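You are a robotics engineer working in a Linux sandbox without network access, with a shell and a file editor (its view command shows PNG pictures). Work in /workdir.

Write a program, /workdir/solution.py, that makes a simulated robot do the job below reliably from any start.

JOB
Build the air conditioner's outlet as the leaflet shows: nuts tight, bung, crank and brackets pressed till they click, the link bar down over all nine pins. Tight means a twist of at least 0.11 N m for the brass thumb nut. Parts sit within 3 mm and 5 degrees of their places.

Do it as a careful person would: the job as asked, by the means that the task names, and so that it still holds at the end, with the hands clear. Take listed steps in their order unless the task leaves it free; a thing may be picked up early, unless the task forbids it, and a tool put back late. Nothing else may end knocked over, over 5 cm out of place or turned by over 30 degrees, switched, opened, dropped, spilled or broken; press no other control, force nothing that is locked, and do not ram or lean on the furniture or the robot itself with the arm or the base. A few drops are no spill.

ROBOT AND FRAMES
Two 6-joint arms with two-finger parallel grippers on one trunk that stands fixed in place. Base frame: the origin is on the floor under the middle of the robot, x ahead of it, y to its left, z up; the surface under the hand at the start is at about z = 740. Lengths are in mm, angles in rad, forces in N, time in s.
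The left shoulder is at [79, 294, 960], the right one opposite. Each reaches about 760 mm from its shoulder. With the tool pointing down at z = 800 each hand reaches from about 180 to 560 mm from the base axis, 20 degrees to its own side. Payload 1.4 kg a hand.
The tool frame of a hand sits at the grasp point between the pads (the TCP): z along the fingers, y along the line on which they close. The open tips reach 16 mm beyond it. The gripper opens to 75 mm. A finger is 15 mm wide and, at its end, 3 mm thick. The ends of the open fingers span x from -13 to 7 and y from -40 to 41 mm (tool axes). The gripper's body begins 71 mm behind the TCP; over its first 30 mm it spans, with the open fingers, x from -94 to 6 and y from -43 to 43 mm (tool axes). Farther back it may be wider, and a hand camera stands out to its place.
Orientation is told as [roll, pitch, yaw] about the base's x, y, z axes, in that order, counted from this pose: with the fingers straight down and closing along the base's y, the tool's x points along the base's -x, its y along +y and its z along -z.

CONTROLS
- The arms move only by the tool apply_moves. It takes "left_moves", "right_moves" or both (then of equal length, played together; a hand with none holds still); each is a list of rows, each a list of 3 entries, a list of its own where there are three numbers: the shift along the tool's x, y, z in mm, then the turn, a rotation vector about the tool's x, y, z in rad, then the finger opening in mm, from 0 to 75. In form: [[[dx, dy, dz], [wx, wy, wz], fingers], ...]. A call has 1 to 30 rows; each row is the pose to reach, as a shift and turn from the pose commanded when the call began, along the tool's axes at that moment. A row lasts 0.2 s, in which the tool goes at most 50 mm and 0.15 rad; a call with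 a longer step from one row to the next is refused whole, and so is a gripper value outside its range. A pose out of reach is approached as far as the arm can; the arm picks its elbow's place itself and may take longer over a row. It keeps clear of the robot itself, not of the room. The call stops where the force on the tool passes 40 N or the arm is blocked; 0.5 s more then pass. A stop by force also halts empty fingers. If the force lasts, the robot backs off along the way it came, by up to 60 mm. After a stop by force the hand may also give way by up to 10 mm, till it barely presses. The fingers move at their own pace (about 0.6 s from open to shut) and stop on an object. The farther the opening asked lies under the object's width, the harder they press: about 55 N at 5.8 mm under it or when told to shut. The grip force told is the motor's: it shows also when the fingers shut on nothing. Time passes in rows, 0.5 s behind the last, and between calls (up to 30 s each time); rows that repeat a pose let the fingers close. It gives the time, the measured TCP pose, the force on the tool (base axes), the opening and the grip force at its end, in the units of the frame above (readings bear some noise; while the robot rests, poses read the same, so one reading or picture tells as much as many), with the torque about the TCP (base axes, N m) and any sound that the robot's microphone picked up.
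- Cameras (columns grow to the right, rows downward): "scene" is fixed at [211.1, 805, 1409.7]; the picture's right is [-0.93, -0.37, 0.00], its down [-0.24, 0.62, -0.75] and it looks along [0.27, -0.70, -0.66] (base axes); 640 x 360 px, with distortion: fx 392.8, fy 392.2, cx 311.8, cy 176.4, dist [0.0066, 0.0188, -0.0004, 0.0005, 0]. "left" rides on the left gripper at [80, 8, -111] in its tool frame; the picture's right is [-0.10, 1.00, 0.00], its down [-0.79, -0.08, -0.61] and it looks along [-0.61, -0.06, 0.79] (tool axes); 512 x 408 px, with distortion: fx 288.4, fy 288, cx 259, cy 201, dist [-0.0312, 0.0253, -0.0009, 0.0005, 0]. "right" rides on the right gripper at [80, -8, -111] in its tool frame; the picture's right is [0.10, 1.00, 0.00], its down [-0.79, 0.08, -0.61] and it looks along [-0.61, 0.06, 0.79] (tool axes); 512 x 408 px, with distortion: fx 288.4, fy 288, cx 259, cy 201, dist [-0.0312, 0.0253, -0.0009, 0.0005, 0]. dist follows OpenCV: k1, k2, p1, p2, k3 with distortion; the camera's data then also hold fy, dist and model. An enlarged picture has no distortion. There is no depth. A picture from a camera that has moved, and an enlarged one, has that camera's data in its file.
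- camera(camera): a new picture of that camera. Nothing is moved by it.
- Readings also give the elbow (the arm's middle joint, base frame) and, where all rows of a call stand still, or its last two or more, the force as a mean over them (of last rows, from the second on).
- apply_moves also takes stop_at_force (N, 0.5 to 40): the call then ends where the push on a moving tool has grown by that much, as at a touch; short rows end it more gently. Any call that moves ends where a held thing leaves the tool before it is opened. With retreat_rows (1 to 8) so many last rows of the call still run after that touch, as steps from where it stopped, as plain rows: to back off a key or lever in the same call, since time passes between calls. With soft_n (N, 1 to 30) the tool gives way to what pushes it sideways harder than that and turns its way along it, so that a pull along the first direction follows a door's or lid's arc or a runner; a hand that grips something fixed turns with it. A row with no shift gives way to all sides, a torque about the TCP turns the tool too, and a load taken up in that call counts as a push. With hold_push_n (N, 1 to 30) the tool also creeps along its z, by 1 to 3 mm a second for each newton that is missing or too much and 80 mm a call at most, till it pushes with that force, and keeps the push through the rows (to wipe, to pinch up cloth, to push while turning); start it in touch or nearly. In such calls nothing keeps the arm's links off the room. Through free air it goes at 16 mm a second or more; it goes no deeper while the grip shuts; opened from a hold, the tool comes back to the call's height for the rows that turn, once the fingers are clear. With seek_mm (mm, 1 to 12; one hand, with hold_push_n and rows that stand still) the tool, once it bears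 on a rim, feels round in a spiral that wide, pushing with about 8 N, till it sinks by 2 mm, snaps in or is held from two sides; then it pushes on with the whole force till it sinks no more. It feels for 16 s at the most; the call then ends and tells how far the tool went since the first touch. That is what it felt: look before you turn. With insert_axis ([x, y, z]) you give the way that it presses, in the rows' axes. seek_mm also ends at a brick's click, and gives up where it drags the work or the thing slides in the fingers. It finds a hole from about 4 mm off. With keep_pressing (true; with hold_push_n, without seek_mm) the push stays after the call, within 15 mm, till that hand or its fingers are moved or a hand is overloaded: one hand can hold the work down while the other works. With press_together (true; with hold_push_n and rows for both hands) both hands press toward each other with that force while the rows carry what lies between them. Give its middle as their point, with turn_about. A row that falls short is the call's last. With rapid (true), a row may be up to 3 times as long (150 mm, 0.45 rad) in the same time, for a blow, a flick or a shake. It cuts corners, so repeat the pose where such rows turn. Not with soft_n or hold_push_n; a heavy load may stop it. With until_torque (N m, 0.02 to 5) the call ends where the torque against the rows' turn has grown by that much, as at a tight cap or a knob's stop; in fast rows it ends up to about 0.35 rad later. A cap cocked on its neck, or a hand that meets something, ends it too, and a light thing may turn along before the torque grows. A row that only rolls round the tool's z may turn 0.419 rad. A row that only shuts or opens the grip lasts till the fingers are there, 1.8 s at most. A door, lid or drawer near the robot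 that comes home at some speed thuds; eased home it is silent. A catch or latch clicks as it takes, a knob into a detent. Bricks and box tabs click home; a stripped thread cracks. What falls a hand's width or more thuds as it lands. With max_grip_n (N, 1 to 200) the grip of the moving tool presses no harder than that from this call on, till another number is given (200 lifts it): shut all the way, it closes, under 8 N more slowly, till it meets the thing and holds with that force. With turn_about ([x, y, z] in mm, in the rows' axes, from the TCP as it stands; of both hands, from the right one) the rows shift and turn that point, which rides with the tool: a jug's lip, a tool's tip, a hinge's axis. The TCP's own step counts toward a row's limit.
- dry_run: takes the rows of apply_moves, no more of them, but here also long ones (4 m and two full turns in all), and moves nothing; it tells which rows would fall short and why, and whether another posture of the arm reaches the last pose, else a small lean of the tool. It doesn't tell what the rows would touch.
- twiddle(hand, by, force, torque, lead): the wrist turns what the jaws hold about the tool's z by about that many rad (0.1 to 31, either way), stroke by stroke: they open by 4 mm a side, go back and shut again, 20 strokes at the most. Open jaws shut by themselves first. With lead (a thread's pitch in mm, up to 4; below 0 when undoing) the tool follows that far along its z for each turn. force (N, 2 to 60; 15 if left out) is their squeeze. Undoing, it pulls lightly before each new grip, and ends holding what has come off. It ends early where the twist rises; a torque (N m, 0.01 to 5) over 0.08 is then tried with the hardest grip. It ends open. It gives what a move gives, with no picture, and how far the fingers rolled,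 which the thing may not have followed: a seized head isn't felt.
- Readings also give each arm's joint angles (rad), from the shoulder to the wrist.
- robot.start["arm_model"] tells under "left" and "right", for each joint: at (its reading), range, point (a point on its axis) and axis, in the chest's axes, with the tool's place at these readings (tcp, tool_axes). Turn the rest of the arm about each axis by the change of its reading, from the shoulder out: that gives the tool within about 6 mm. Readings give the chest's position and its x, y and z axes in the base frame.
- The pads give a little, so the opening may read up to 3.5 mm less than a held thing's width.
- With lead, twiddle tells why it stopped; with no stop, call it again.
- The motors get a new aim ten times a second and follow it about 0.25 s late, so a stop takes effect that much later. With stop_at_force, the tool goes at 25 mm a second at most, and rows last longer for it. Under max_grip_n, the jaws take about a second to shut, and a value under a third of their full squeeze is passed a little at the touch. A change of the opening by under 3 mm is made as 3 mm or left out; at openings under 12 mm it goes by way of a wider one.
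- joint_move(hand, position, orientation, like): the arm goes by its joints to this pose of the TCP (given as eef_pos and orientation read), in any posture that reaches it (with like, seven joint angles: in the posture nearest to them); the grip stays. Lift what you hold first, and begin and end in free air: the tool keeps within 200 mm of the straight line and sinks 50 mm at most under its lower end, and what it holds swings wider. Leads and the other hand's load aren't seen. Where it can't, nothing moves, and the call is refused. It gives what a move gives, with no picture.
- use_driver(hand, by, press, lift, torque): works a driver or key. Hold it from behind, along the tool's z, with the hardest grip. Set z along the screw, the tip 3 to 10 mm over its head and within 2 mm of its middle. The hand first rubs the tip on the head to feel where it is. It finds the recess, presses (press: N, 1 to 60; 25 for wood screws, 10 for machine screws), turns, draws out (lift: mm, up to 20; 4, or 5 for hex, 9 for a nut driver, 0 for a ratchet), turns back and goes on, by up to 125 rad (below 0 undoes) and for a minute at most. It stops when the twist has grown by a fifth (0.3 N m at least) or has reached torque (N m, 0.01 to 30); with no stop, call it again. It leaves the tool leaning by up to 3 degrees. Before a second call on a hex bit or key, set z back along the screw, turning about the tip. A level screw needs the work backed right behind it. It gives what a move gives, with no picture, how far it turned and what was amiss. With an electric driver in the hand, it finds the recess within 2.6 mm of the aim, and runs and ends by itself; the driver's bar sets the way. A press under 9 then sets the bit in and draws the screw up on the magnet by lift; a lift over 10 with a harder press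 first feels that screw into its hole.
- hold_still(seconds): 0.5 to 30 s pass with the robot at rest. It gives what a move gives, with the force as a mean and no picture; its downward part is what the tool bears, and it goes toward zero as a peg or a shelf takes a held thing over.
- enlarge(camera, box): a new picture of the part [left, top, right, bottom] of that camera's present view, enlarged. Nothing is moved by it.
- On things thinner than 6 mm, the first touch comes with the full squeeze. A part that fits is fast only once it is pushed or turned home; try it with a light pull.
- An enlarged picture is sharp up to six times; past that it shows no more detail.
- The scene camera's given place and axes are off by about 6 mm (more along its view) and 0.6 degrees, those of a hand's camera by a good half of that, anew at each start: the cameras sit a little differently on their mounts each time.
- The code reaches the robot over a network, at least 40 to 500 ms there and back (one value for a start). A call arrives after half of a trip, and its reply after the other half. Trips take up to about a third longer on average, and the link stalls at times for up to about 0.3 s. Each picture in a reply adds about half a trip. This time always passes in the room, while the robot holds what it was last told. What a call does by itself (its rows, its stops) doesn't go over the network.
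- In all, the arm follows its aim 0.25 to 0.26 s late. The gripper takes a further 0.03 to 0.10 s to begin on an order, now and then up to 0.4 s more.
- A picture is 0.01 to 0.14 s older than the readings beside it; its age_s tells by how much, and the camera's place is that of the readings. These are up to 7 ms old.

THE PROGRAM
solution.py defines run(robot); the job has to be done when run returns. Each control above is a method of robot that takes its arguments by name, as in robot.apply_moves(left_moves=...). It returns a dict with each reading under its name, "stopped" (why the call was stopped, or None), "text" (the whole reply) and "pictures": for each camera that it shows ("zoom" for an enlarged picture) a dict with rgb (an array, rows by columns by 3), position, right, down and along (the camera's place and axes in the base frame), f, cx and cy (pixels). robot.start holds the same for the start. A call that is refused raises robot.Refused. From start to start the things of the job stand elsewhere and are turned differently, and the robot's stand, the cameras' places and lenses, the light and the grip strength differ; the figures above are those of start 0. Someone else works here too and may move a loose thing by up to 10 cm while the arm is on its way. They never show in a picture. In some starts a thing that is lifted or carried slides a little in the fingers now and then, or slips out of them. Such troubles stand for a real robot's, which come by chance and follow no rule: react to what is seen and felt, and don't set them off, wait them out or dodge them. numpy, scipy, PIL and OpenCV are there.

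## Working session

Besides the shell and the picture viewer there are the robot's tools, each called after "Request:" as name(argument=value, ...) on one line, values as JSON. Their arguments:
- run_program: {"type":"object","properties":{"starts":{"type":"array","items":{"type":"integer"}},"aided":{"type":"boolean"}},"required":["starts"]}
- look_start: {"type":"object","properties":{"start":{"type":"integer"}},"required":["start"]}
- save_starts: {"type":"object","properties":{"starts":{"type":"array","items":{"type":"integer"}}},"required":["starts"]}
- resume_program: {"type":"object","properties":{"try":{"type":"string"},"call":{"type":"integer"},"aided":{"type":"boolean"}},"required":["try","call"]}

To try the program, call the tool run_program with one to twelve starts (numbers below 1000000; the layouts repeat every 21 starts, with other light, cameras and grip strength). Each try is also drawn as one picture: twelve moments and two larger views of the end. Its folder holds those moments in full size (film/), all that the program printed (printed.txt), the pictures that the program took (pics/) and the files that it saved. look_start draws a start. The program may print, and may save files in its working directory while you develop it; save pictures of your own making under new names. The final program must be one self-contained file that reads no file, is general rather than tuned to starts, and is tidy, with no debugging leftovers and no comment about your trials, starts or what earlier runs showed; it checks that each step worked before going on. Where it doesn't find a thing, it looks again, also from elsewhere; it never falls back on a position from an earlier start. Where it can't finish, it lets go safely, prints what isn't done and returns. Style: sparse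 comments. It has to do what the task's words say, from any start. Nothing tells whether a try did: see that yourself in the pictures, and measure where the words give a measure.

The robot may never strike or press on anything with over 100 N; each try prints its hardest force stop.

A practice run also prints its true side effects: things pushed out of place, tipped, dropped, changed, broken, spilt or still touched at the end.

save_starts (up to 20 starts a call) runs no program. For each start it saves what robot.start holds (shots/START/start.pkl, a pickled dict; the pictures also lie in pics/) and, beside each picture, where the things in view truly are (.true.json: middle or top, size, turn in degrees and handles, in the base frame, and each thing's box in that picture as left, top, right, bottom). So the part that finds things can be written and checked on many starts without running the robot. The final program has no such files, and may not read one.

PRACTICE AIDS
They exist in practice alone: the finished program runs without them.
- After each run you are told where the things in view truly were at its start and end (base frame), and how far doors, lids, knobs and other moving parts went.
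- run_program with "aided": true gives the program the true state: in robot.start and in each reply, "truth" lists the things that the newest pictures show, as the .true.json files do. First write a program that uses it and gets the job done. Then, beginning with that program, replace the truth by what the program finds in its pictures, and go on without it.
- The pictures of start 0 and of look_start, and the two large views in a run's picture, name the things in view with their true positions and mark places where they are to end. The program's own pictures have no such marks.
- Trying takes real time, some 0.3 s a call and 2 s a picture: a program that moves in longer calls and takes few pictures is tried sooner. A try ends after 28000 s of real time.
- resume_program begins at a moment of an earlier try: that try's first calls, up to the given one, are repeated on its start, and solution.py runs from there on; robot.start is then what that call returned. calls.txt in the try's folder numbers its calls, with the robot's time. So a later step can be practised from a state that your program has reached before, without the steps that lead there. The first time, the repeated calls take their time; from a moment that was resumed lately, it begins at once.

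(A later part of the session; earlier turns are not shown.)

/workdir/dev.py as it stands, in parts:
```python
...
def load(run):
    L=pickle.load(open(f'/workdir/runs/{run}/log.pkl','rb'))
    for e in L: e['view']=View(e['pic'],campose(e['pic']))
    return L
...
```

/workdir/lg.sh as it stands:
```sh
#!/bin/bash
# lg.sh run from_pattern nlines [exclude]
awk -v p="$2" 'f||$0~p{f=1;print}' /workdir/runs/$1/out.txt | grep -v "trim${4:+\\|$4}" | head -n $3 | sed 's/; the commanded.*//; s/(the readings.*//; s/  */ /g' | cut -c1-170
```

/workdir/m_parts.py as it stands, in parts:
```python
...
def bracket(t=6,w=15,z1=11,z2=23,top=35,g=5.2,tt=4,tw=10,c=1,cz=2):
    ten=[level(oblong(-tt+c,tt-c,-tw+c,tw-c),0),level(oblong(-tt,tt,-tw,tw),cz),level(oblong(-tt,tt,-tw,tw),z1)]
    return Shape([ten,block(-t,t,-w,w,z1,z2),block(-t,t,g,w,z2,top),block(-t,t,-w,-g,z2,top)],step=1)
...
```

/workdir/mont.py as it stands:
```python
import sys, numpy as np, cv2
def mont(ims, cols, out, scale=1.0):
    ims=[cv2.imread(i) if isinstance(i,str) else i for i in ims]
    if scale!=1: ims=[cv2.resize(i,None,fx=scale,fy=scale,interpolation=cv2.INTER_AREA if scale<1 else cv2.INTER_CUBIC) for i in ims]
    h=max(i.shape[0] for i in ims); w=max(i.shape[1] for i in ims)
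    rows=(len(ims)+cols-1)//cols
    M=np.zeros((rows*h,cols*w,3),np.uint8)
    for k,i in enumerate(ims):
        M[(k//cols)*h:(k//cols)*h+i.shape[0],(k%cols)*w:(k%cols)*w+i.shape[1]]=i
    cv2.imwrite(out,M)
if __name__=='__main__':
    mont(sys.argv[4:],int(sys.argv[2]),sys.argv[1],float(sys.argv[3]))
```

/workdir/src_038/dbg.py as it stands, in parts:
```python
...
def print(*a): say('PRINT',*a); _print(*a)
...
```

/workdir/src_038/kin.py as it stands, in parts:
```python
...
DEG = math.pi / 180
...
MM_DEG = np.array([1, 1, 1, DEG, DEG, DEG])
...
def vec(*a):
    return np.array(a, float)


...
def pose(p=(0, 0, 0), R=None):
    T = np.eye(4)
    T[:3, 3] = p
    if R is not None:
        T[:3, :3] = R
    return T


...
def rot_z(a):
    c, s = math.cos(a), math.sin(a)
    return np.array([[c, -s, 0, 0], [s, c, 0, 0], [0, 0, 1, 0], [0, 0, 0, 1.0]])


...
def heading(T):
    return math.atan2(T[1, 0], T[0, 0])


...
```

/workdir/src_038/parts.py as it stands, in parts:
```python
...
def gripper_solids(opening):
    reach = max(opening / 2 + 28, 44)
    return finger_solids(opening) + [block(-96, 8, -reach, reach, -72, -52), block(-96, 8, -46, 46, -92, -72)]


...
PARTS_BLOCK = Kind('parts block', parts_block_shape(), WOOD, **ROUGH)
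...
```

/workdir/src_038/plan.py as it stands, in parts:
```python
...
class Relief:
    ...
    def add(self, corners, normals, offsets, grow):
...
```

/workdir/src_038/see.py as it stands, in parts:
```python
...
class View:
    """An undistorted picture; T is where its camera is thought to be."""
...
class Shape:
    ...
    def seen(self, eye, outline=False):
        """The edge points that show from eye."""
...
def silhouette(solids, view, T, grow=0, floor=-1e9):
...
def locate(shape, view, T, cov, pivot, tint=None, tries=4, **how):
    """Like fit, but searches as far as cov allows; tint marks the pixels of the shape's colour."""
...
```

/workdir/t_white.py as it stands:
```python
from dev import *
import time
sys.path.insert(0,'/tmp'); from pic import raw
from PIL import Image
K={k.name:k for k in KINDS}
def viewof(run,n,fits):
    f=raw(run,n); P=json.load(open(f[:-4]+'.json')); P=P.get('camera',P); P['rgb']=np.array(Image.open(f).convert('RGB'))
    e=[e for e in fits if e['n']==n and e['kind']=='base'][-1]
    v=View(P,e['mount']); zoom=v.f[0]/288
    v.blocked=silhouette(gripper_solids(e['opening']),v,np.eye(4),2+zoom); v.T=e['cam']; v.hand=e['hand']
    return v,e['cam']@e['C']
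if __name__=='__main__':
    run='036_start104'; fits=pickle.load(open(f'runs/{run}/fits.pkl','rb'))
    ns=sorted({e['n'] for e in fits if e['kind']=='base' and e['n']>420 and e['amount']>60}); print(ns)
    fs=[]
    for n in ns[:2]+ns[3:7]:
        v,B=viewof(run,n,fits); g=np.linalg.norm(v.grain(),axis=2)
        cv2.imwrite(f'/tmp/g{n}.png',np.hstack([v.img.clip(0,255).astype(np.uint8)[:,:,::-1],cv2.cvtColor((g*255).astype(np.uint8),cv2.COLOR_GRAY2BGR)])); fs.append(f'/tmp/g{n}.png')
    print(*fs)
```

View /workdir/runs/038_start128/film.png

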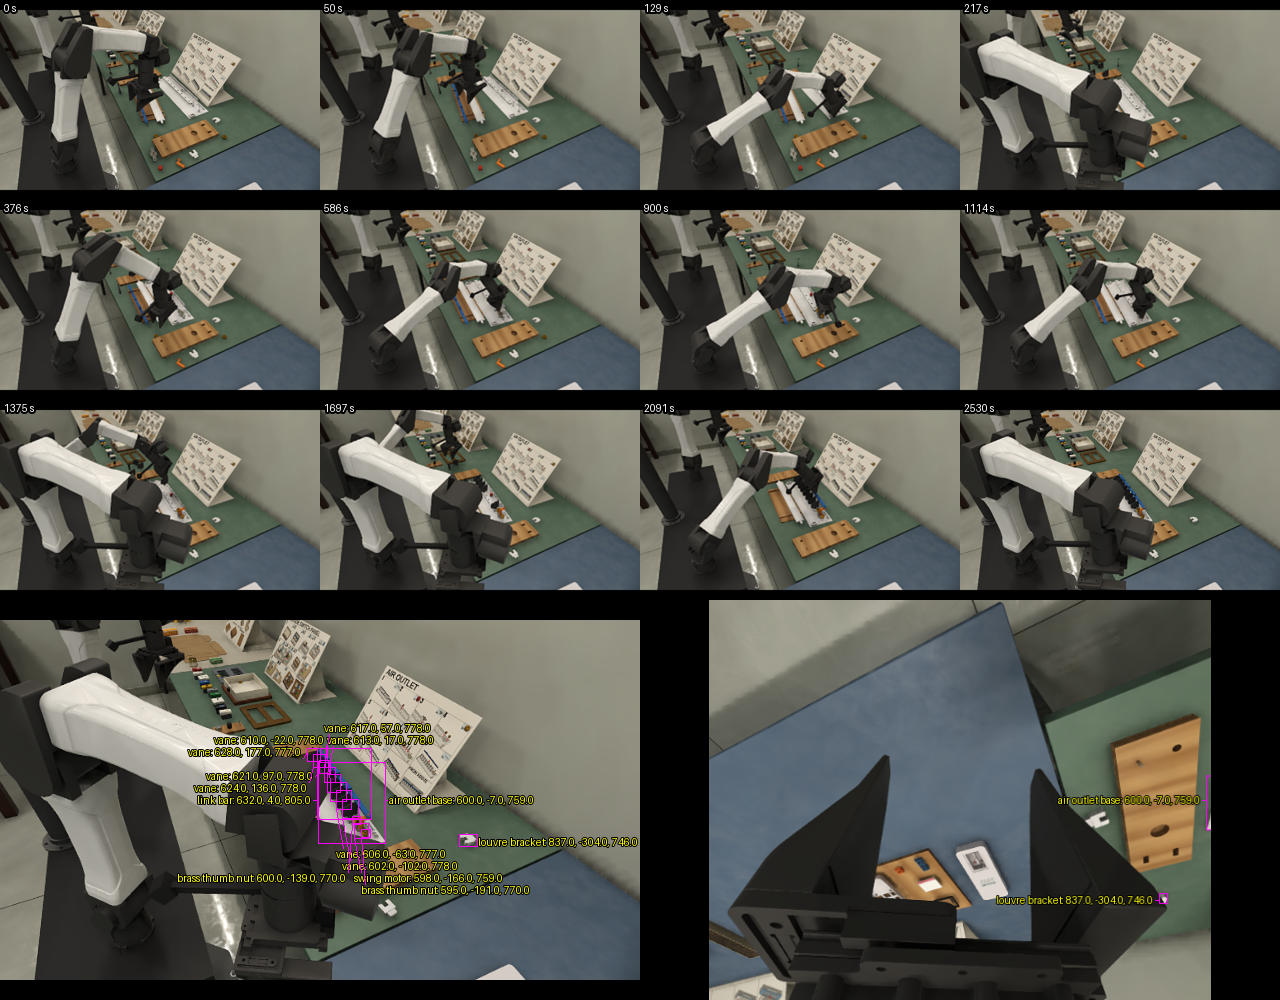

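```bash
cd /workdir && sed -n '1336,1378p' runs/038_start128/out.txt | cut -c1-190; sed -n '/def pull/,/def haul/p' src/plan.py
```

```text
2147 c1179     v436 see vane 0.61/68 s0 [-0.8  0.   0.5  0.2  0.2  0.7] 
2147 c1179  measure vane [-25.2  12.4   5.4] [-0.1  0.2  0.7] ray [ 6.6 -4.9  5.7] base [600.3  -4.8] -95.3
2147 c1179    misfit [0.7 0.4]
2147 c1179    misfit [0.7 0.4]
2147 c1179 ALIGNED True
2147 c1179 FIT bracket [-195.   -39.     4.7] cpu479
2164 c1181       trim [ 0.9 -0.3  1.9] 0.3
2164 c1183     v438 see bracket 0.80/109 s1 [-2.2 -3.8 -0.2 -0.5  0.3 -0.9] 
2164 c1183   examine bracket True [ 772.9 -270.7  745.7] y87 t90 w0.00
2171 c1185       trim [2.1 0.5 1.5] 0.6
2171 c1187     v440 see bracket 0.88/137 s1 [ 1.5 -0.  -0.9  0.  -0.1  0.2] 
2171 c1187  carry bracket right w30.0 cost18.5 from [ 737.1 -271.1  757.1] y-179 t45 to [434.  -50.2 783.5] y-30 t45 table
2199 c1189       trim [-0.9  1.7 -1.7] 0.3
2199 c1190     v441 see bracket 0.15/135 s21 [-3.2  3.6 -4.1  0.2 -0.4 -0.1] BAD
2199 c1190 PRINT again: the bracket does not lie as it did
2201 c1191       trim [ 0.6 -0.1  1.3] 0.2
2201 c1192   forget bracket [ 773.3 -270.8  745.6] y94 t90
2201 c1192   forget bracket [ 773.3 -270.8  745.6] y94 t90
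2201 c1192 PRINT again: the bracket is not where it seemed to be
2205 c1194       trim [ 0.5 -0.5  2.1] 0.4
2205 c1196     v444 see bracket 0.80/111 s0 [-0.2  0.  -1.2 -0.3  0.3 -0. ] 
2205 c1196   examine bracket True [ 851.5 -305.4  745.8] y53 t90 w1.28
2205 c1196  shortfall 0
2205 c1196  pull bracket 13 ('right', np.int64(30), '[ 817.3 -307.6  775.3] y75 t66', array([-25.,   0.,   0.]))
2216 c1197     ! r F [ 2.6 -0.2  0.4] M [-0.02, 0.04, -0.03] z843.2 w 30.2
2219 c1198     ! r F [-3.9 -0.1  3.3] M [-0.06, 0.1, -0.01] z821.9 w 30.2
2221 c1199     ! r F [ 4.1  0.7 -0.5] M [-0.02, -0.04, 0.02] z800.1 w 30.2
2221 c1199       trim [ 1.  -0.3 -0.2] 0.2
2221 c1200     v445 see bracket 0.89/106 s10 [ 5.4 -2.1 -0.5 -0.2  0.2 -0.4] 
2224 c1201     ! r F [ 7.8 -0.2 -3.5] M [-0.03, 0.05, -0.02] z781.8 w 30.2
2224 c1201       trim [-0.9  0.7 -3.4] 0.6
2224 c1202     v446 see bracket 0.62/107 s15 [ 1.8  1.8  0.4 -0.1  0.3 -0.4] 
2226 c1203     ! r F [-8.7 -1.1  2.5] M [0.02, -0.04, 0.03] z782.1 w 30.2
2226 c1203       trim [ 1.1 -0.3  4.1] 0.3
2228 c1204     ! r F [-9.1 -0.9  1.9] M [-0.01, -0.03, 0.05] z770.6 w 30.2
2231 c1205     ! r F [-1.  -0.2  1.3] M [-0.03, -0.03, 0.01] z768.1 w 30.2
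2234 c1206     ! r F [ 5.4  0.1 -3.4] M [0.0, -0.02, 0.04] z797.6 w 30.2
2234 c1206   forget bracket [ 857.2 -306.1  745.5] y63 t90
2234 c1206  search bracket
2240 c1208       trim [-1.   0.4 -1. ] 0.2
2243 c1210       trim [-1.   0.4 -3.8] 0.6
2243 c1212     v449 see bracket 0.88/107 s0 [ 0.9  0.1  0.7 -0.3 -0.1  0.1] 
2243 c1212   examine bracket True [ 852.6 -308.9  746. ] y88 t90 w1.25
    def pull(self, thing, moves):
        """The hand, the opening, a pose with a fingertip on the thing, and the first of the moves that it can make."""
        relief, own = self.relief(thing), Relief([(thing.kind.shape, thing.T, 0)], floor=0)
        pts, (turns, openings) = apply(thing.T, thing.kind.shape.points), fingertip_poses()
        middle, steps = vec(*pts.mean(0)[:2], pts[:, 2].max()), np.arange(-8, 9) * 2.5
        spots = np.array([shift(x, y) for x in steps for y in steps])
        options = []
        for hand in SIDE:
            near = middle + 8 * unit((root(hand) - middle) * (1, 1, 0))
            cost = self.price(relief, hand, pose(near) @ turns, openings, openings - SPARES[3])
            for k in [k for k in np.argsort(cost)[:40] if cost[k] < np.inf]:
                Ts, widths = pose(middle) @ spots @ turns[k], np.full(len(spots), openings[k])
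                touch = np.float32(-own.room(Ts, widths) - BERTHS[0][1]).reshape(len(steps), -1)
                sink = np.minimum(touch - cv2.erode(touch, np.ones((3, 3))), 20).ravel()
                Ts[:, 2, 3] += touch.ravel()
                good = (sink < 2.5) & (touch.ravel() > -5)
                Ts, widths = Ts[good], widths[good]
                total = self.price(relief, hand, Ts, widths, widths - SPARES[3], 0.5)
                total += np.linalg.norm(spots[good, :2, 3], axis=1) / 5 + sink[good] / 3
                options += [(total[i], hand, Ts[i], openings[k]) for i in np.argsort(total)[:3] if total[i] < np.inf]
        for move in moves[:12]:
            for _, hand, T, opening in sorted(options, key=lambda o: o[0]):
                Ts = np.array([pose(move * share) @ T for share in (0, 0.25, 0.5, 0.75, 1)])
                if self.reach(hand, Ts).min() > 0.03 and relief.room(Ts, opening).min() > 1.5:
                    return hand, opening, T, move

    def grippable(self, thing, T):
        return self.prices(self.relief(thing), thing.kind, upright(thing.kind, T))[0].min() < np.inf

    def shifts(self, thing):
        """Moves over free ground that start a part on its way to where it is easier to grip, the best first."""
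        relief, kind, options = self.relief(thing), thing.kind, []
        pts = apply(thing.T, kind.shape.points[::3])
        pts = pts[pts[:, 2] > pts[:, 2].min() + 3.5]
        steps = level(np.vstack([circle(far, 12) for far in (25, 50, 80)]), 0)
        ways, seen = [[]], set()
        for _ in range(3):
            ways, starts = [], ways * (not options)
            for way, step in [(way, step) for way in starts for step in steps]:
                move = sum(way, step)
                p, cell = thing.middle() + move, tuple(np.round(move / 30))
                swept = np.vstack([pts + move - step * share for share in (0, 0.2, 0.4, 0.6)])
                if way and cell in seen or relief.over(swept, 0) <= 0 or self.scene.inside(p) < 35:
                    continue
                seen.add(cell)
                ways.append(way + [step])
                cost = self.prices(relief, kind, pose(move) @ upright(kind, thing.T))[0]
                far = shoulder_distance(nearest_hand(p), p)
                if cost.min() < np.inf or 580 < far < shoulder_distance(nearest_hand(p), p - move) - 15:
                    ease = np.log1p(np.isfinite(cost).sum()) - min(cost.min(), 20)
                    options.append((np.linalg.norm(move) / 60 + far / 150 - ease, ways[-1][0]))
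        return [move for _, move in sorted(options, key=lambda o: o[0])]

    @contextlib.contextmanager
    def drawn_in(self, far):
        """The scene as it would be with the base that much nearer, and the rack pushed along by it."""
        scene = self.scene
        with self.belief.trial():
            scene.base.T = shift(-far) @ scene.base.T
            for rack in scene.all(RACK):
                push = max(RACK.high[1] + BASE.high[1] - abs(apply(inv(scene.base.T), rack.middle())[1]), 0)
                for thing in [rack] + scene.loose(BAR) + scene.loose(LOUVRE):
                    thing.T = shift(-push * (far > 0)) @ thing.T
            yield

    def shortfall(self, thing, goal, margin=0, dearest=np.inf):
        """By how much the base lies too far away for the part to be put in its place."""
        for far in range(0, 150, 6):
            with self.drawn_in(far - margin):
                if thing.kind not in SMALL and self.grippable(thing, thing.T):
                    leg = self.leg(thing, goal)
                    served = leg and leg.cost < dearest
                else:
                    served = self.grippable(thing, raised(self.world(goal), LEFT_AT[thing.kind]))
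            if served:
                return far
        return 0

    def late_shortfall(self, spare):
        """The same for the long parts, which need most reach; up to spare mm are given for an easier grip."""
        scene, things, far = self.scene, self.scene.things, [0]
        for i, task in enumerate(TASKS):
            if task.kind not in SMALL:
                fitted = [Thing(t.kind, seat=t.seat) for t in TASKS[:i]]
                scene.things = [t for t in things if all(t.kind is not f.kind for f in fitted)] + fitted
                for thing in scene.loose(task.kind):
                    goal = Site(task.seat, scene.base, task.entry, 0)
                    far += [self.shortfall(thing, goal, 6), spare and min(self.shortfall(thing, goal, 6, 8), spare)]
        scene.things = things
        return max(far)

    def haul(self, far):
```

```bash
cd /workdir && python mont.py v/a.jpg 3 0.85 runs/038_start128/v{440,441,444,445,446,449}.jpg; grep -n "c120[3-6]\|^ *120[2-6]" runs/038_start128/calls.txt | cut -c1-420
```

```text
1202:1202 2223.6 s enlarge
1203:1203 2225.9 s apply_moves
1204:1204 2228.3 s apply_moves
1205:1205 2231.4 s apply_moves
1206:1206 2233.6 s apply_moves
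```

View /workdir/v/a.jpg

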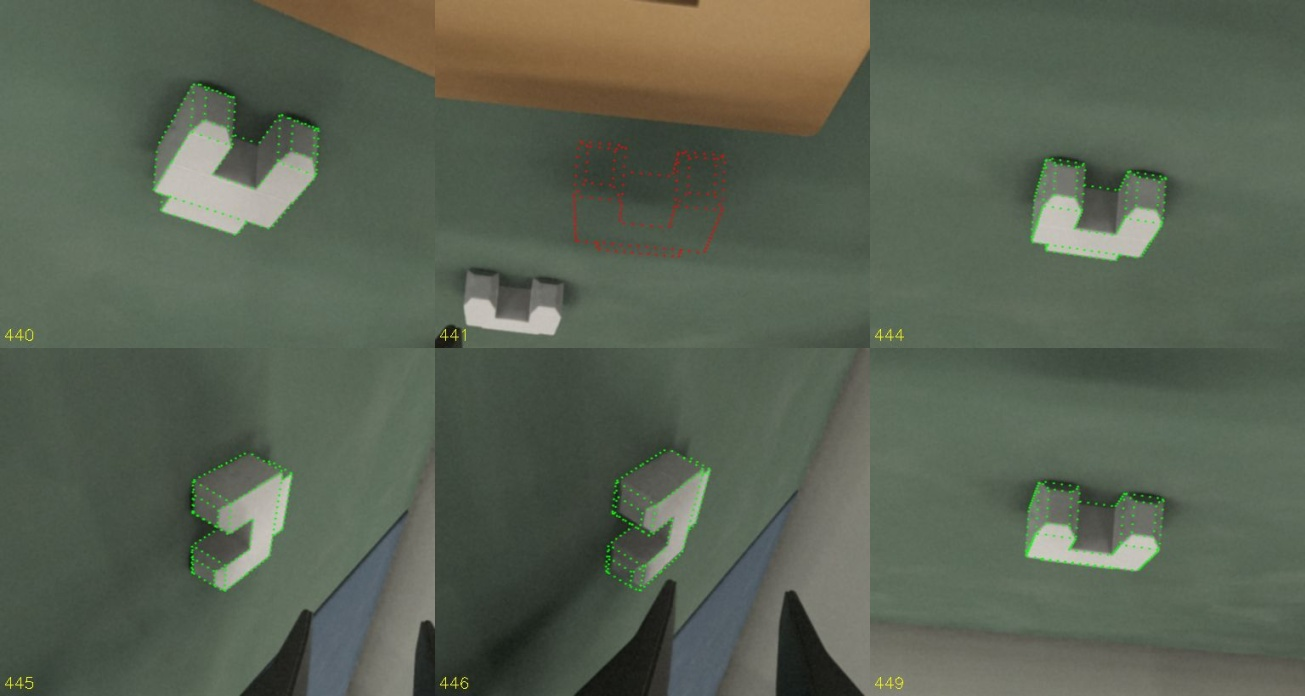

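```bash
cd /workdir && grep -n "FIT bracket\|carry bracket\|PRINT\|refuges\|FITTED bracket" runs/038_start115/out.txt | cut -c1-190; ./lg.sh 038_start115 'FIT bracket' 135 'see base\|misfit\|see bracket' | sed -n '8,120p' | cut -c1-130
```

```text
1134:2006 c968 FIT bracket [-195.   -39.     4.7] cpu332
1138:2023 c972  carry bracket right w37.5 cost20.7 from [ 641.5 -275.1  761.1] y-138 t30 to [ 386.7 -352.   776.2] y80 t30 table
1160:2095 c996  carry bracket right w30.0 cost12.5 from [ 394.4 -367.3  773.1] y120 t34 to [280.   24.3 783.1] y-90 t55 table
1181:2152 c1022  carry bracket left w30.0 cost3.5 from [279.5  37.7 784. ] y90 t10 to [461.8 161.8 781. ] y-96 t10 base
1224:2226 c1060 FITTED bracket base [482.3 -32.7 739.8] y-95 t0
1225:2226 c1060 FIT bracket [195.  -39.    4.7] cpu389
1230:2239 c1066  carry bracket right w30.0 cost16.2 from [ 608.5 -367.3  760.3] y-176 t20 to [ 384.  -350.2  775.1] y90 t20 table
1252:2281 c1088  carry bracket right w30.0 cost9.4 from [ 385.3 -368.6  772.3] y90 t40 to [ 263.  -374.3  781.7] y96 t50 parts block
1381:2524 c1183  refuges [('[ 384.3 -320.1  761. ] y124 t90', np.float64(-0.0), np.float64(4.2)), ('[ 376.  -334.5  761. ] y90 t90', 0, np.float64(5.2))]
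1394:2545 c1192 PRINT again: the bracket does not go in
1400:2552 c1196  carry bracket right w30.0 cost11.0 from [ 380.  -349.3  775.1] y-97 t45 to [ 258.  -316.8  780.7] y89 t45 parts block
1514:2748 c1284  refuges [('[ 384.8 -332.8  761.2] y60 t90', 0, np.float64(4.9)), ('[ 391.2 -339.2  761.2] y30 t90', 0, np.float64(5.0))]
1524:2768 c1292 PRINT again: the bracket does not go in
1530:2773 c1296  carry bracket right w30.0 cost10.1 from [ 369.8 -356.6  772.6] y-119 t60 to [ 258.4 -314.1  774.6] y89 t30 parts block
1644:2964 c1382  refuges [('[ 384.8 -332.8  761.2] y60 t90', 0, np.float64(6.4)), ('[ 391.2 -339.2  761.2] y30 t90', 0, np.float64(6.5))]
1654:2984 c1390 PRINT again: the bracket does not go in
1660:2989 c1394  carry bracket right w30.0 cost10.8 from [ 366.8 -362.1  775. ] y-119 t45 to [ 257.8 -316.2  780.8] y89 t45 parts block
1774:3182 c1482  refuges [('[ 385.  -331.4  761.1] y167 t90', np.float64(-0.0), np.float64(3.9)), ('[ 392.8 -332.8  761.3] y60 t90', 0, np.float64(5.0))]
1787:3205 c1491 PRINT again: the bracket does not go in
1793:3211 c1495  carry bracket right w30.0 cost11.0 from [ 370.3 -359.   773.3] y61 t30 to [ 369.3 -350.2  790.5] y-150 t60 table
1815:3262 c1519  carry bracket right w30.0 cost2.5 from [ 379.9 -343.3  791.5] y-151 t0 to [ 421.2 -226.2  780.6] y84 t0 base
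1854:3311 c1552 FITTED bracket base [480.6 -37.2 739.6] y-96 t0
2080 c987 at [-0.2 0.3 25. ] [-0.8 0.1 0. ] F [-0.2 -0.4 1.8]
2082 c989 v379 held bracket 0.92/77 s2 [-0. 0. 0.2 -0.2 -1.1 0.1] 
2082 c989 at [ 0.5 -0.4 8.1] [-0.8 -0.1 0.1] F [-0.4 -0.5 0.9]
2086 c990 placed F [0.6 0.7 5.4]
2086 c990 release w 36.5
2095 c995 v380 see parts block 0.78/118 s4 [-0.5 -1. 1.7 -0.1 0. -0.2] 
2095 c996 examine bracket True [ 376.5 -336.2 761. ] y140 t89 w1.47
2095 c996 carry bracket right w30.0 cost12.5 from [ 394.4 -367.3 773.1] y120 t34 to [280. 24.3 783.1] y-90 t55 table
2127 c1010 v385 held bracket 0.96/140 s1 [ 0.7 -0.1 -0. -0.1 0.8 -0.5] 
2127 c1010 picked inhand [-2.6 0. -0.2 -0.1 -0. -0.7]
2127 c1010 place w 29.3 54.2
2136 c1013 v386 held bracket 0.89/84 s1 [ 0. 0.1 -0.3 0.2 -0.3 0.3] 
2136 c1013 at [ 0.4 1.5 26.4] [ 0.3 -0.1 -0. ] F [-0.6 -0.3 1.3]
2140 c1015 v387 held bracket 0.92/108 s0 [-0. 0. 0. 0.1 -0.1 0.2] 
2140 c1015 at [ 0.1 -0. 7.5] [ 0.2 0.1 -0.3] F [ 0. -0.4 -0.8]
2143 c1016 placed F [-0.1 -0.9 2.7]
2143 c1016 release w 29.3
2152 c1022 examine bracket True [279.5 39.1 747.6] y90 t0 w1.48
2152 c1022 carry bracket left w30.0 cost3.5 from [279.5 37.7 784. ] y90 t10 to [461.8 161.8 781. ] y-96 t10 base
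2180 c1035 v393 held bracket 0.87/110 s0 [-0. -0. -0.2 -0.1 0.4 -0. ] 
2180 c1035 picked inhand [-0.5 -0.1 -0.1 -0. 0. -0.1]
2180 c1035 place w 29.3 53.9
2189 c1039 v395 held bracket 0.78/96 s0 [ 0.3 0. -0.5 -0. -0. 0. ] 
2189 c1039 at [-1.2 -2.8 36.1] [ 0.2 0.2 -0.6] F [0.7 0.3 1.2]
2196 c1041 v396 held bracket 0.85/98 s1 [ 0.5 0. -0.8 -0. -0.1 -0. ] 
2196 c1041 at [ 0.1 0.1 12.9] [ 0.1 -0.1 0. ] F [-1.8 -0.6 0.8]
2200 c1043 v397 held bracket 0.74/98 s1 [ 0.3 0.1 -0.7 -0.1 -0.3 0. ] 
2200 c1043 at [-0.2 0.5 5.6] [0. 0.2 0.2] F [-2.4 0.3 0.6]
2211 c1045 ! l F [-2.5 -0.7 1.9] M [-0.07, -0.02, 0.05] z781.1 w 29.3
2212 c1046 ! l F [ 2.1 -0.2 10.5] M [0.12, 0.06, 0.04] z779.9 w 29.3
2213 c1047 ! l F [-3.2 -0.3 10.2] M [-0.03, -0.02, 0.01] z779.6 w 29.3
2214 c1048 ! l F [ 0.9 -2.3 15.6] M [0.13, 0.02, 0.03] z778.8 w 29.3
2215 c1049 ! l F [ 2.2 -1. 17.5] M [-0.04, 0.04, 0.01] z778.4 w 29.3
2216 c1050 ! l F [ 0.6 -4.9 20.3] M [0.09, 0.0, 0.05] z777.9 w 29.3
2217 c1051 ! l F [-1.8 -4.3 23.2] M [-0.11, -0.01, 0.0] z776.9 w 29.3
2218 c1052 ! l F [-1.5 -4.8 23.7] M [-0.16, -0.02, 0.02] z775.7 w 29.3
2219 c1053 ! l F [ 1.6 -5.7 27.2] M [-0.03, 0.3, 0.05] z773.8 w 29.3 heard: snap
2220 c1054 ! l F [-2.2 -2.9 17.1] M [0.19, 0.22, -0.05] z777.0 w 29.3
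2221 c1055 ! l F [-2.3 -2.5 9.6] M [0.45, 0.04, -0.04] z778.5 w 29.3
2222 c1056 ! l F [ 1.7 -0.5 3.3] M [0.18, -0.01, 0.02] z780.0 w 29.3
2222 c1056 placed F [ 1.7 -0.5 3.3]
2222 c1056 release w 29.3
2226 c1060 measure bracket [-195.2 -39.1 5.5] [-0.1 0.3 -0.6] ray [ 3. -0. 9.5] base [482.3 -32.7] -95.4
2226 c1060 FITTED bracket base [482.3 -32.7 739.8] y-95 t0
2226 c1060 FIT bracket [195. -39. 4.7] cpu389
2239 c1066 examine bracket True [ 592.9 -368.3 746.1] y151 t90 w1.42
2239 c1066 carry bracket right w30.0 cost16.2 from [ 608.5 -367.3 760.3] y-176 t20 to [ 384. -350.2 775.1] y90 t20 table
2259 c1076 v405 held bracket 0.86/103 s0 [ 0.6 -0. -1.1 -0.1 0.5 0.1] 
2259 c1076 picked inhand [-0. 0. -0.5 0. 0.6 -0.1]
2259 c1076 place w 28.9 53.4
2266 c1079 v406 held bracket 0.93/69 s1 [ 0.4 -0.1 -0.8 0.2 0.2 -0.2] 
2266 c1079 at [-0.8 0.2 25.5] [ 0.4 -0.1 0.3] F [-1.4 -0.4 -0.8]
2269 c1081 v407 held bracket 0.88/80 s1 [ 0.3 -0.1 -0.2 -0. 0.1 -0.1] 
2269 c1081 at [-0.4 0.6 8.1] [ 0.2 0.3 -0.2] F [-1.2 0.5 -0.4]
2272 c1082 placed F [-0.8 1.6 5.4]
2272 c1082 release w 28.9
2281 c1087 v408 see parts block 0.78/118 s4 [-1. 1.3 1.5 0.1 0. 0. ] 
2281 c1088 examine bracket True [ 385.4 -331.9 761.1] y133 t90 w1.50
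2281 c1088 carry bracket right w30.0 cost9.4 from [ 385.3 -368.6 772.3] y90 t40 to [ 263. -374.3 781.7] y96 t50 parts block
2315 c1102 v413 held bracket 0.90/145 s1 [ 0.8 -0.5 -0.5 0.5 0.1 -0.8] 
2315 c1102 picked inhand [-1.4 0.1 0.6 0.4 -0.6 -0.9]
2315 c1102 place w 29.3 53.7
2322 c1105 v414 see parts block 0.60/129 s2 [-2.4 -0.9 0.3 -0.1 0.2 -0.1] 
2322 c1106 v415 see parts block 0.60/118 s1 [-0.5 -0.3 0.2 -0.1 0.1 -0.1] BAD
2322 c1106 v415 held bracket 0.94/84 s1 [-0.1 0.1 0.3 0.4 0.2 0.2] 
2322 c1106 at [ 1.9 1.5 34.4] [ 0.4 -0.1 -0.3] F [ 0.2 -0.1 0.8]
2328 c1108 v416 see parts block 0.62/93 s2 [-0.3 -0.6 -0.2 -0. 0.1 -0.4] 
2328 c1108 v416 held bracket 0.95/98 s1 [-0.2 0.1 0.3 0.3 0.5 0.1] 
2328 c1108 at [ 0.8 -3.4 16.4] [-0.9 0. 0.3] F [-0.9 -0.2 0.8]
2332 c1110 v417 see parts block 0.64/92 s2 [-0.3 0.2 -0.4 -0.1 0.1 -0.3] 
2332 c1110 v417 held bracket 0.90/102 s1 [-0.1 0.1 0.3 -0.1 0.5 0. ] 
2332 c1110 at [ 0.4 -1.7 14.3] [-0.5 -0. -0.1] F [ 1. -1. 0.6]
2336 c1112 v418 see parts block 0.65/92 s3 [-0.2 0.3 -0.6 -0.1 0. -0.3] 
2336 c1112 v418 held bracket 0.94/102 s0 [-0.1 0. 0.2 -0. 0.3 -0. ] 
2336 c1112 at [ 0.4 -1.5 13.9] [-0.3 -0. 0.1] F [ 0.4 -1.4 -0.4]
2340 c1114 v419 see parts block 0.68/93 s1 [-0.3 -1.6 -1.1 0.1 -0. -0. ] 
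2340 c1114 v419 held bracket 0.88/101 s0 [-0.1 0.1 0.1 -0. 0.2 0.1] 
2340 c1114 at [ 0.8 -6.7 12.5] [-2.8 0.1 0.8] F [-0.8 5.1 15.9]
2347 c1117 v420 see parts block 0.62/129 s4 [-0.4 0.7 -0.5 0. 0. -1. ] 
2351 c1119 v421 see parts block 0.64/91 s5 [-0.4 0.3 -0.3 -0.2 0. -0.7] 
2351 c1119 v421 held bracket 0.95/103 s1 [ 0. 0.1 -0. -0.1 0.4 0. ] 
2351 c1119 at [-0.4 -0.1 13.8] [-0.2 -0.1 0. ] F [0.2 0.2 0. ]
2361 c1122 v422 see parts block 0.66/92 s1 [-0.7 -0.2 -1.5 -0.4 -0. -0.3] 
2361 c1122 v422 held bracket 0.86/103 s1 [ 0.1 0.1 -0. -0.1 0.6 0.1] 
2361 c1122 at [ 0.4 -5.7 10.7] [-1.8 0.1 0.2] F [-1.2 4.1 11.3]
2369 c1125 v423 see parts block 0.63/129 s2 [-0.9 0.6 -0.7 0.1 0.2 -0.5] 
2373 c1127 v424 see parts block 0.61/93 s7 [-0.3 0.2 -0.8 -0.1 0.1 -0.8] 
2373 c1127 v424 held bracket 0.92/103 s1 [-0. 0.1 0.1 -0.1 0.5 0.1] 
2373 c1127 at [ 0. 0.1 14.1] [-0.1 0.1 -0. ] F [0.9 0.7 1.6]
2383 c1130 v425 see parts block 0.59/91 s2 [-0.1 1. -3.1 -1.1 0.6 0.2] BAD
2383 c1130 v425 held bracket 0.87/103 s0 [ 0. 0.1 0. -0.2 0.4 0.1] 
2383 c1130 at [ 0.2 -5.2 10.9] [-1.6 0.1 0.6] F [-0.2 4.8 11.2]
2390 c1133 v426 see parts block 0.62/128 s5 [-0.9 1.2 -1.1 0.2 0.2 -0.7] 
2395 c1135 v427 see parts block 0.61/90 s1 [-0. -0.1 -0.5 0.1 0.1 -0.1] 
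2395 c1135 v427 held bracket 0.90/105 s0 [ 0. 0.1 0. -0.2 0.3 0.1] 
2395 c1135 at [ 0.2 1.7 13.1] [ 0.2 -0.2 -0.1] F [-0.8 0.2 -1.4]
2405 c1138 v428 see parts block 0.66/91 s1 [-0.2 1.4 -1.3 -0.6 -0.2 0.2] 
2405 c1138 v428 held bracket 0.91/103 s1 [ 0. 0.1 -0. -0.3 0.8 0.2] 
2405 c1138 at [ 0.6 -6.2 10.8] [-1.9 0.1 0.5] F [-1.7 1.9 13.8]
2412 c1141 v429 see parts block 0.62/131 s8 [-0.4 4.6 0.8 -0.4 0. -0.3] 
2416 c1143 v430 see parts block 0.60/93 s10 [-1.4 0.7 -0.9 -0. 0.1 -0.8] BAD
2416 c1143 v430 held bracket 0.94/100 s1 [-0. 0.1 -0. -0.3 0.7 0.1] 
2416 c1143 at [ 1. -0.9 14.7] [ 0.2 -0.2 -0. ] F [-0.9 -2.3 1. ]
2427 c1146 v431 see parts block 0.70/93 s4 [-2. -2.2 -3.1 -0.9 -0.1 -1. ] 
2427 c1146 v431 held bracket 0.91/103 s1 [ 0. 0. 0. -0.1 0.5 0.2] 
2427 c1146 at [ 0.6 -5.5 10.8] [-1.8 -0.1 1. ] F [ 0.7 5. 12.7]
2434 c1149 v432 see parts block 0.60/132 s6 [-1.7 1.6 -1.1 0.2 0.1 -1. ] 
2439 c1151 v433 see parts block 0.63/92 s4 [-0.5 0.2 -0.8 -0.1 0.1 -0.7] 
2439 c1151 v433 held bracket 0.86/104 s0 [ 0. 0. 0. -0.2 0.5 0.2] 
2439 c1151 at [ 0.5 1. 13.1] [ 0.3 -0.1 0.1] F [-0.4 -1.3 0.7]
2449 c1154 v434 see parts block 0.66/92 s1 [-0.1 0.9 -1.2 -0.6 -0.2 0. ] 
2449 c1154 v434 held bracket 0.93/102 s0 [ 0. 0.1 0. -0.2 0.4 0.1] 
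2449 c1154 at [-0.6 -6. 11.2] [-2. 0.2 0.7] F [ 1. 5.8 11.4]
```

```bash
cd /workdir && python mont.py v/a.jpg 3 0.85 runs/038_start115/v{408,414,416,419,422,431}.jpg; grep -n "thing parts block" runs/038_start115/out.txt; for r in runs/03[2568]_start*; do n=$(grep -c "carry bracket.*parts block" $r/out.txt); m=$(grep -c "bracket does not go in" $r/out.txt); [ $n -gt 0 ] && echo $r $n $m; done
```

```text
33:  98 c51   thing parts block [ 375.5 -348.4  740.1] y-174 t0 w0.76
runs/032_start75 1 0
runs/032_start79 1 0
runs/032_start81 1 0
runs/032_start83 2 0
runs/032_start89 1 0
runs/035_start84 1 0
runs/035_start85 1 0
runs/035_start90 1 0
runs/035_start92 1 0
runs/035_start93 1 0
runs/035_start95 1 0
runs/036_start100 1 0
runs/036_start102 1 0
runs/036_start104 1 0
runs/036_start105 1 0
runs/036_start106 1 0
runs/036_start93 1 0
runs/036_start96 1 0
runs/038_start0 1 0
runs/038_start110 1 0
runs/038_start111 1 0
runs/038_start113 1 0
runs/038_start114 1 0
runs/038_start115 4 4
runs/038_start116 1 0
runs/038_start117 1 0
```

View /workdir/v/a.jpg

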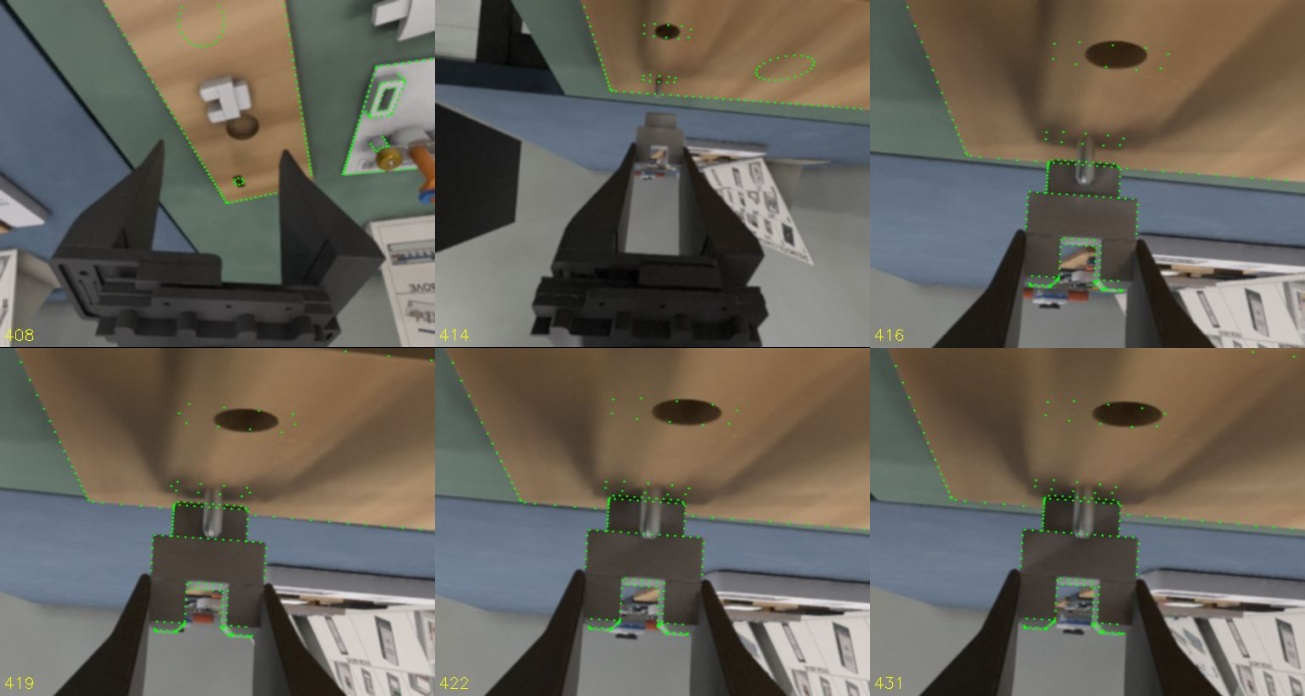

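```bash
cd /workdir && sed -n '/^def _see/,/^_wrap(Scene,.see/p' src/dbg.py | cut -c1-260; cat > t_flip.py <<'E'
from t_white import *
def viewk(run,e):
    f=raw(run,e['n']); P=json.load(open(f[:-4]+'.json')); P=P.get('camera',P); P['rgb']=np.array(Image.open(f).convert('RGB'))
    v=View(P,e['mount']); zoom=v.f[0]/288
    v.blocked=silhouette(gripper_solids(e['opening']),v,np.eye(4),2+zoom); v.T=e['cam']; v.hand=e['hand']
    return v,e['cam']@e['C']
cov=np.diag((vec(2,2,1.5,.5,.5,1)*MM_DEG)**2)
for run in sys.argv[1:]:
    fits=pickle.load(open(f'runs/{run}/fits.pkl','rb')); out=[]; seen=set()
    for e in [e for e in fits if e['kind']=='parts block']:
        if e['n'] in seen or len(seen)>13: continue
        v,T=viewk(run,e)
        if v.f[0]>300 or (silhouette(PARTS_BLOCK.shape.solids[:1],v,T)&~v.blocked).sum()<6000: continue
        seen.add(e['n']); F=[locate(PARTS_BLOCK.shape,v,A,cov,pose(R=A[:3,:3].T)) for A in (T,T@rot_z(math.pi))]
        out.append('%d:%+.2f/%d'%(e['n'],F[1].score-F[0].score,F[0].amount))
    print(run,'yaw%.0f'%(heading(T)/DEG),*out)
E
python t_flip.py 038_start{115,108,109,110,111,112,113,114,116,117,128}
```

```text
def _see(f,S,v,t,least=.55,slip=None):
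    if _N.get('quiet') or least==0: return
    T=v.T@inv(S.belief.mount(v.hand))@t.T if t.held else t.T
    _C=inv(v.T); _FITS.append(dict(n=v.n,kind=t.kind.name,held=t.held,C=_C@(v.T@inv(S.belief.mount(v.hand))@f.T if t.held else f.T),cam=v.T,mount=S.belief.mount(v.hand),hand=v.hand,opening=v.opening,score=f.score,amount=f.amount,good=f.good,
        screens=[(next((k.name for k in KINDS if k.shape is s),'beam'),_C@To) for s,To in (() if t.held else S.screens(v,t,T))]))
    v.items.append((edge_points(t.kind.shape,v,T,screens=() if t.held else S.screens(v,t,T))[1],f.good)); _snap(v)
    say('    v%d'%v.n,'held' if t.held else 'see',t.kind.name,'%.2f/%d s%.0f'%(f.score,f.amount,f.surprise),f.update[2]/MM_DEG,'' if f.good else 'BAD')
_wrap(Scene,'see',None,_see)
038_start115 yaw-178 27:+0.23/101 39:-0.02/96 59:+0.25/121 98:+0.30/150 173:+0.11/94 181:+0.21/127 189:+0.19/116 380:+0.19/118 408:+0.19/117 414:+0.39/129 420:+0.36/130 423:+0.36/129 426:+0.25/130 429:+0.36/130
038_start108 yaw-0 50:-0.27/82 77:-0.20/114 85:-0.25/120 131:-0.04/44 172:-0.09/60 180:-0.22/122 188:-0.24/118 424:-0.35/80 432:-0.24/121 440:-0.25/121
038_start109 yaw-0 50:-0.31/66 83:-0.32/115 122:-0.23/84 165:-0.23/121 173:-0.19/119 181:-0.18/115 281:-0.10/63 362:+0.00/128
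038_start110 yaw0 40:-0.16/128 91:-0.15/114 142:-0.19/125 150:-0.21/126 319:-0.24/107 355:-0.07/129 361:-0.12/125
038_start111 yaw5 27:-0.30/77 51:-0.16/91 92:-0.30/82 137:-0.23/80 145:-0.26/113 153:-0.24/114 161:-0.23/112 350:-0.23/114 370:-0.24/113 376:-0.09/128
038_start112 yaw0 50:-0.23/96 79:-0.29/83 140:-0.27/116 148:-0.24/119 204:-0.23/118 212:-0.24/116 245:-0.21/117 440:-0.22/114 469:-0.17/67 477:-0.24/117
038_start113 yaw1 41:-0.15/102 157:-0.10/122 160:-0.21/133 168:-0.06/130 176:-0.06/125 402:-0.32/59 422:-0.16/57 428:-0.13/131
038_start114 yaw-0 102:-0.11/120 150:-0.29/120 158:-0.21/122 392:-0.11/120 420:-0.14/110 428:-0.22/124 434:-0.19/122
038_start116 yaw-0 60:-0.21/64 72:-0.26/92 119:-0.11/52 164:-0.18/135 172:-0.19/131 180:-0.23/127 349:-0.24/126 377:-0.07/130 383:-0.12/123 399:-0.20/50
038_start117 yaw-0 58:-0.29/92 86:-0.25/88 200:-0.19/129 208:-0.06/123 394:-0.41/70 429:-0.10/81 437:-0.23/127 443:-0.18/112
038_start128 yaw0 50:-0.19/82 63:-0.23/68 78:-0.32/108 210:-0.35/80 218:-0.23/114
```

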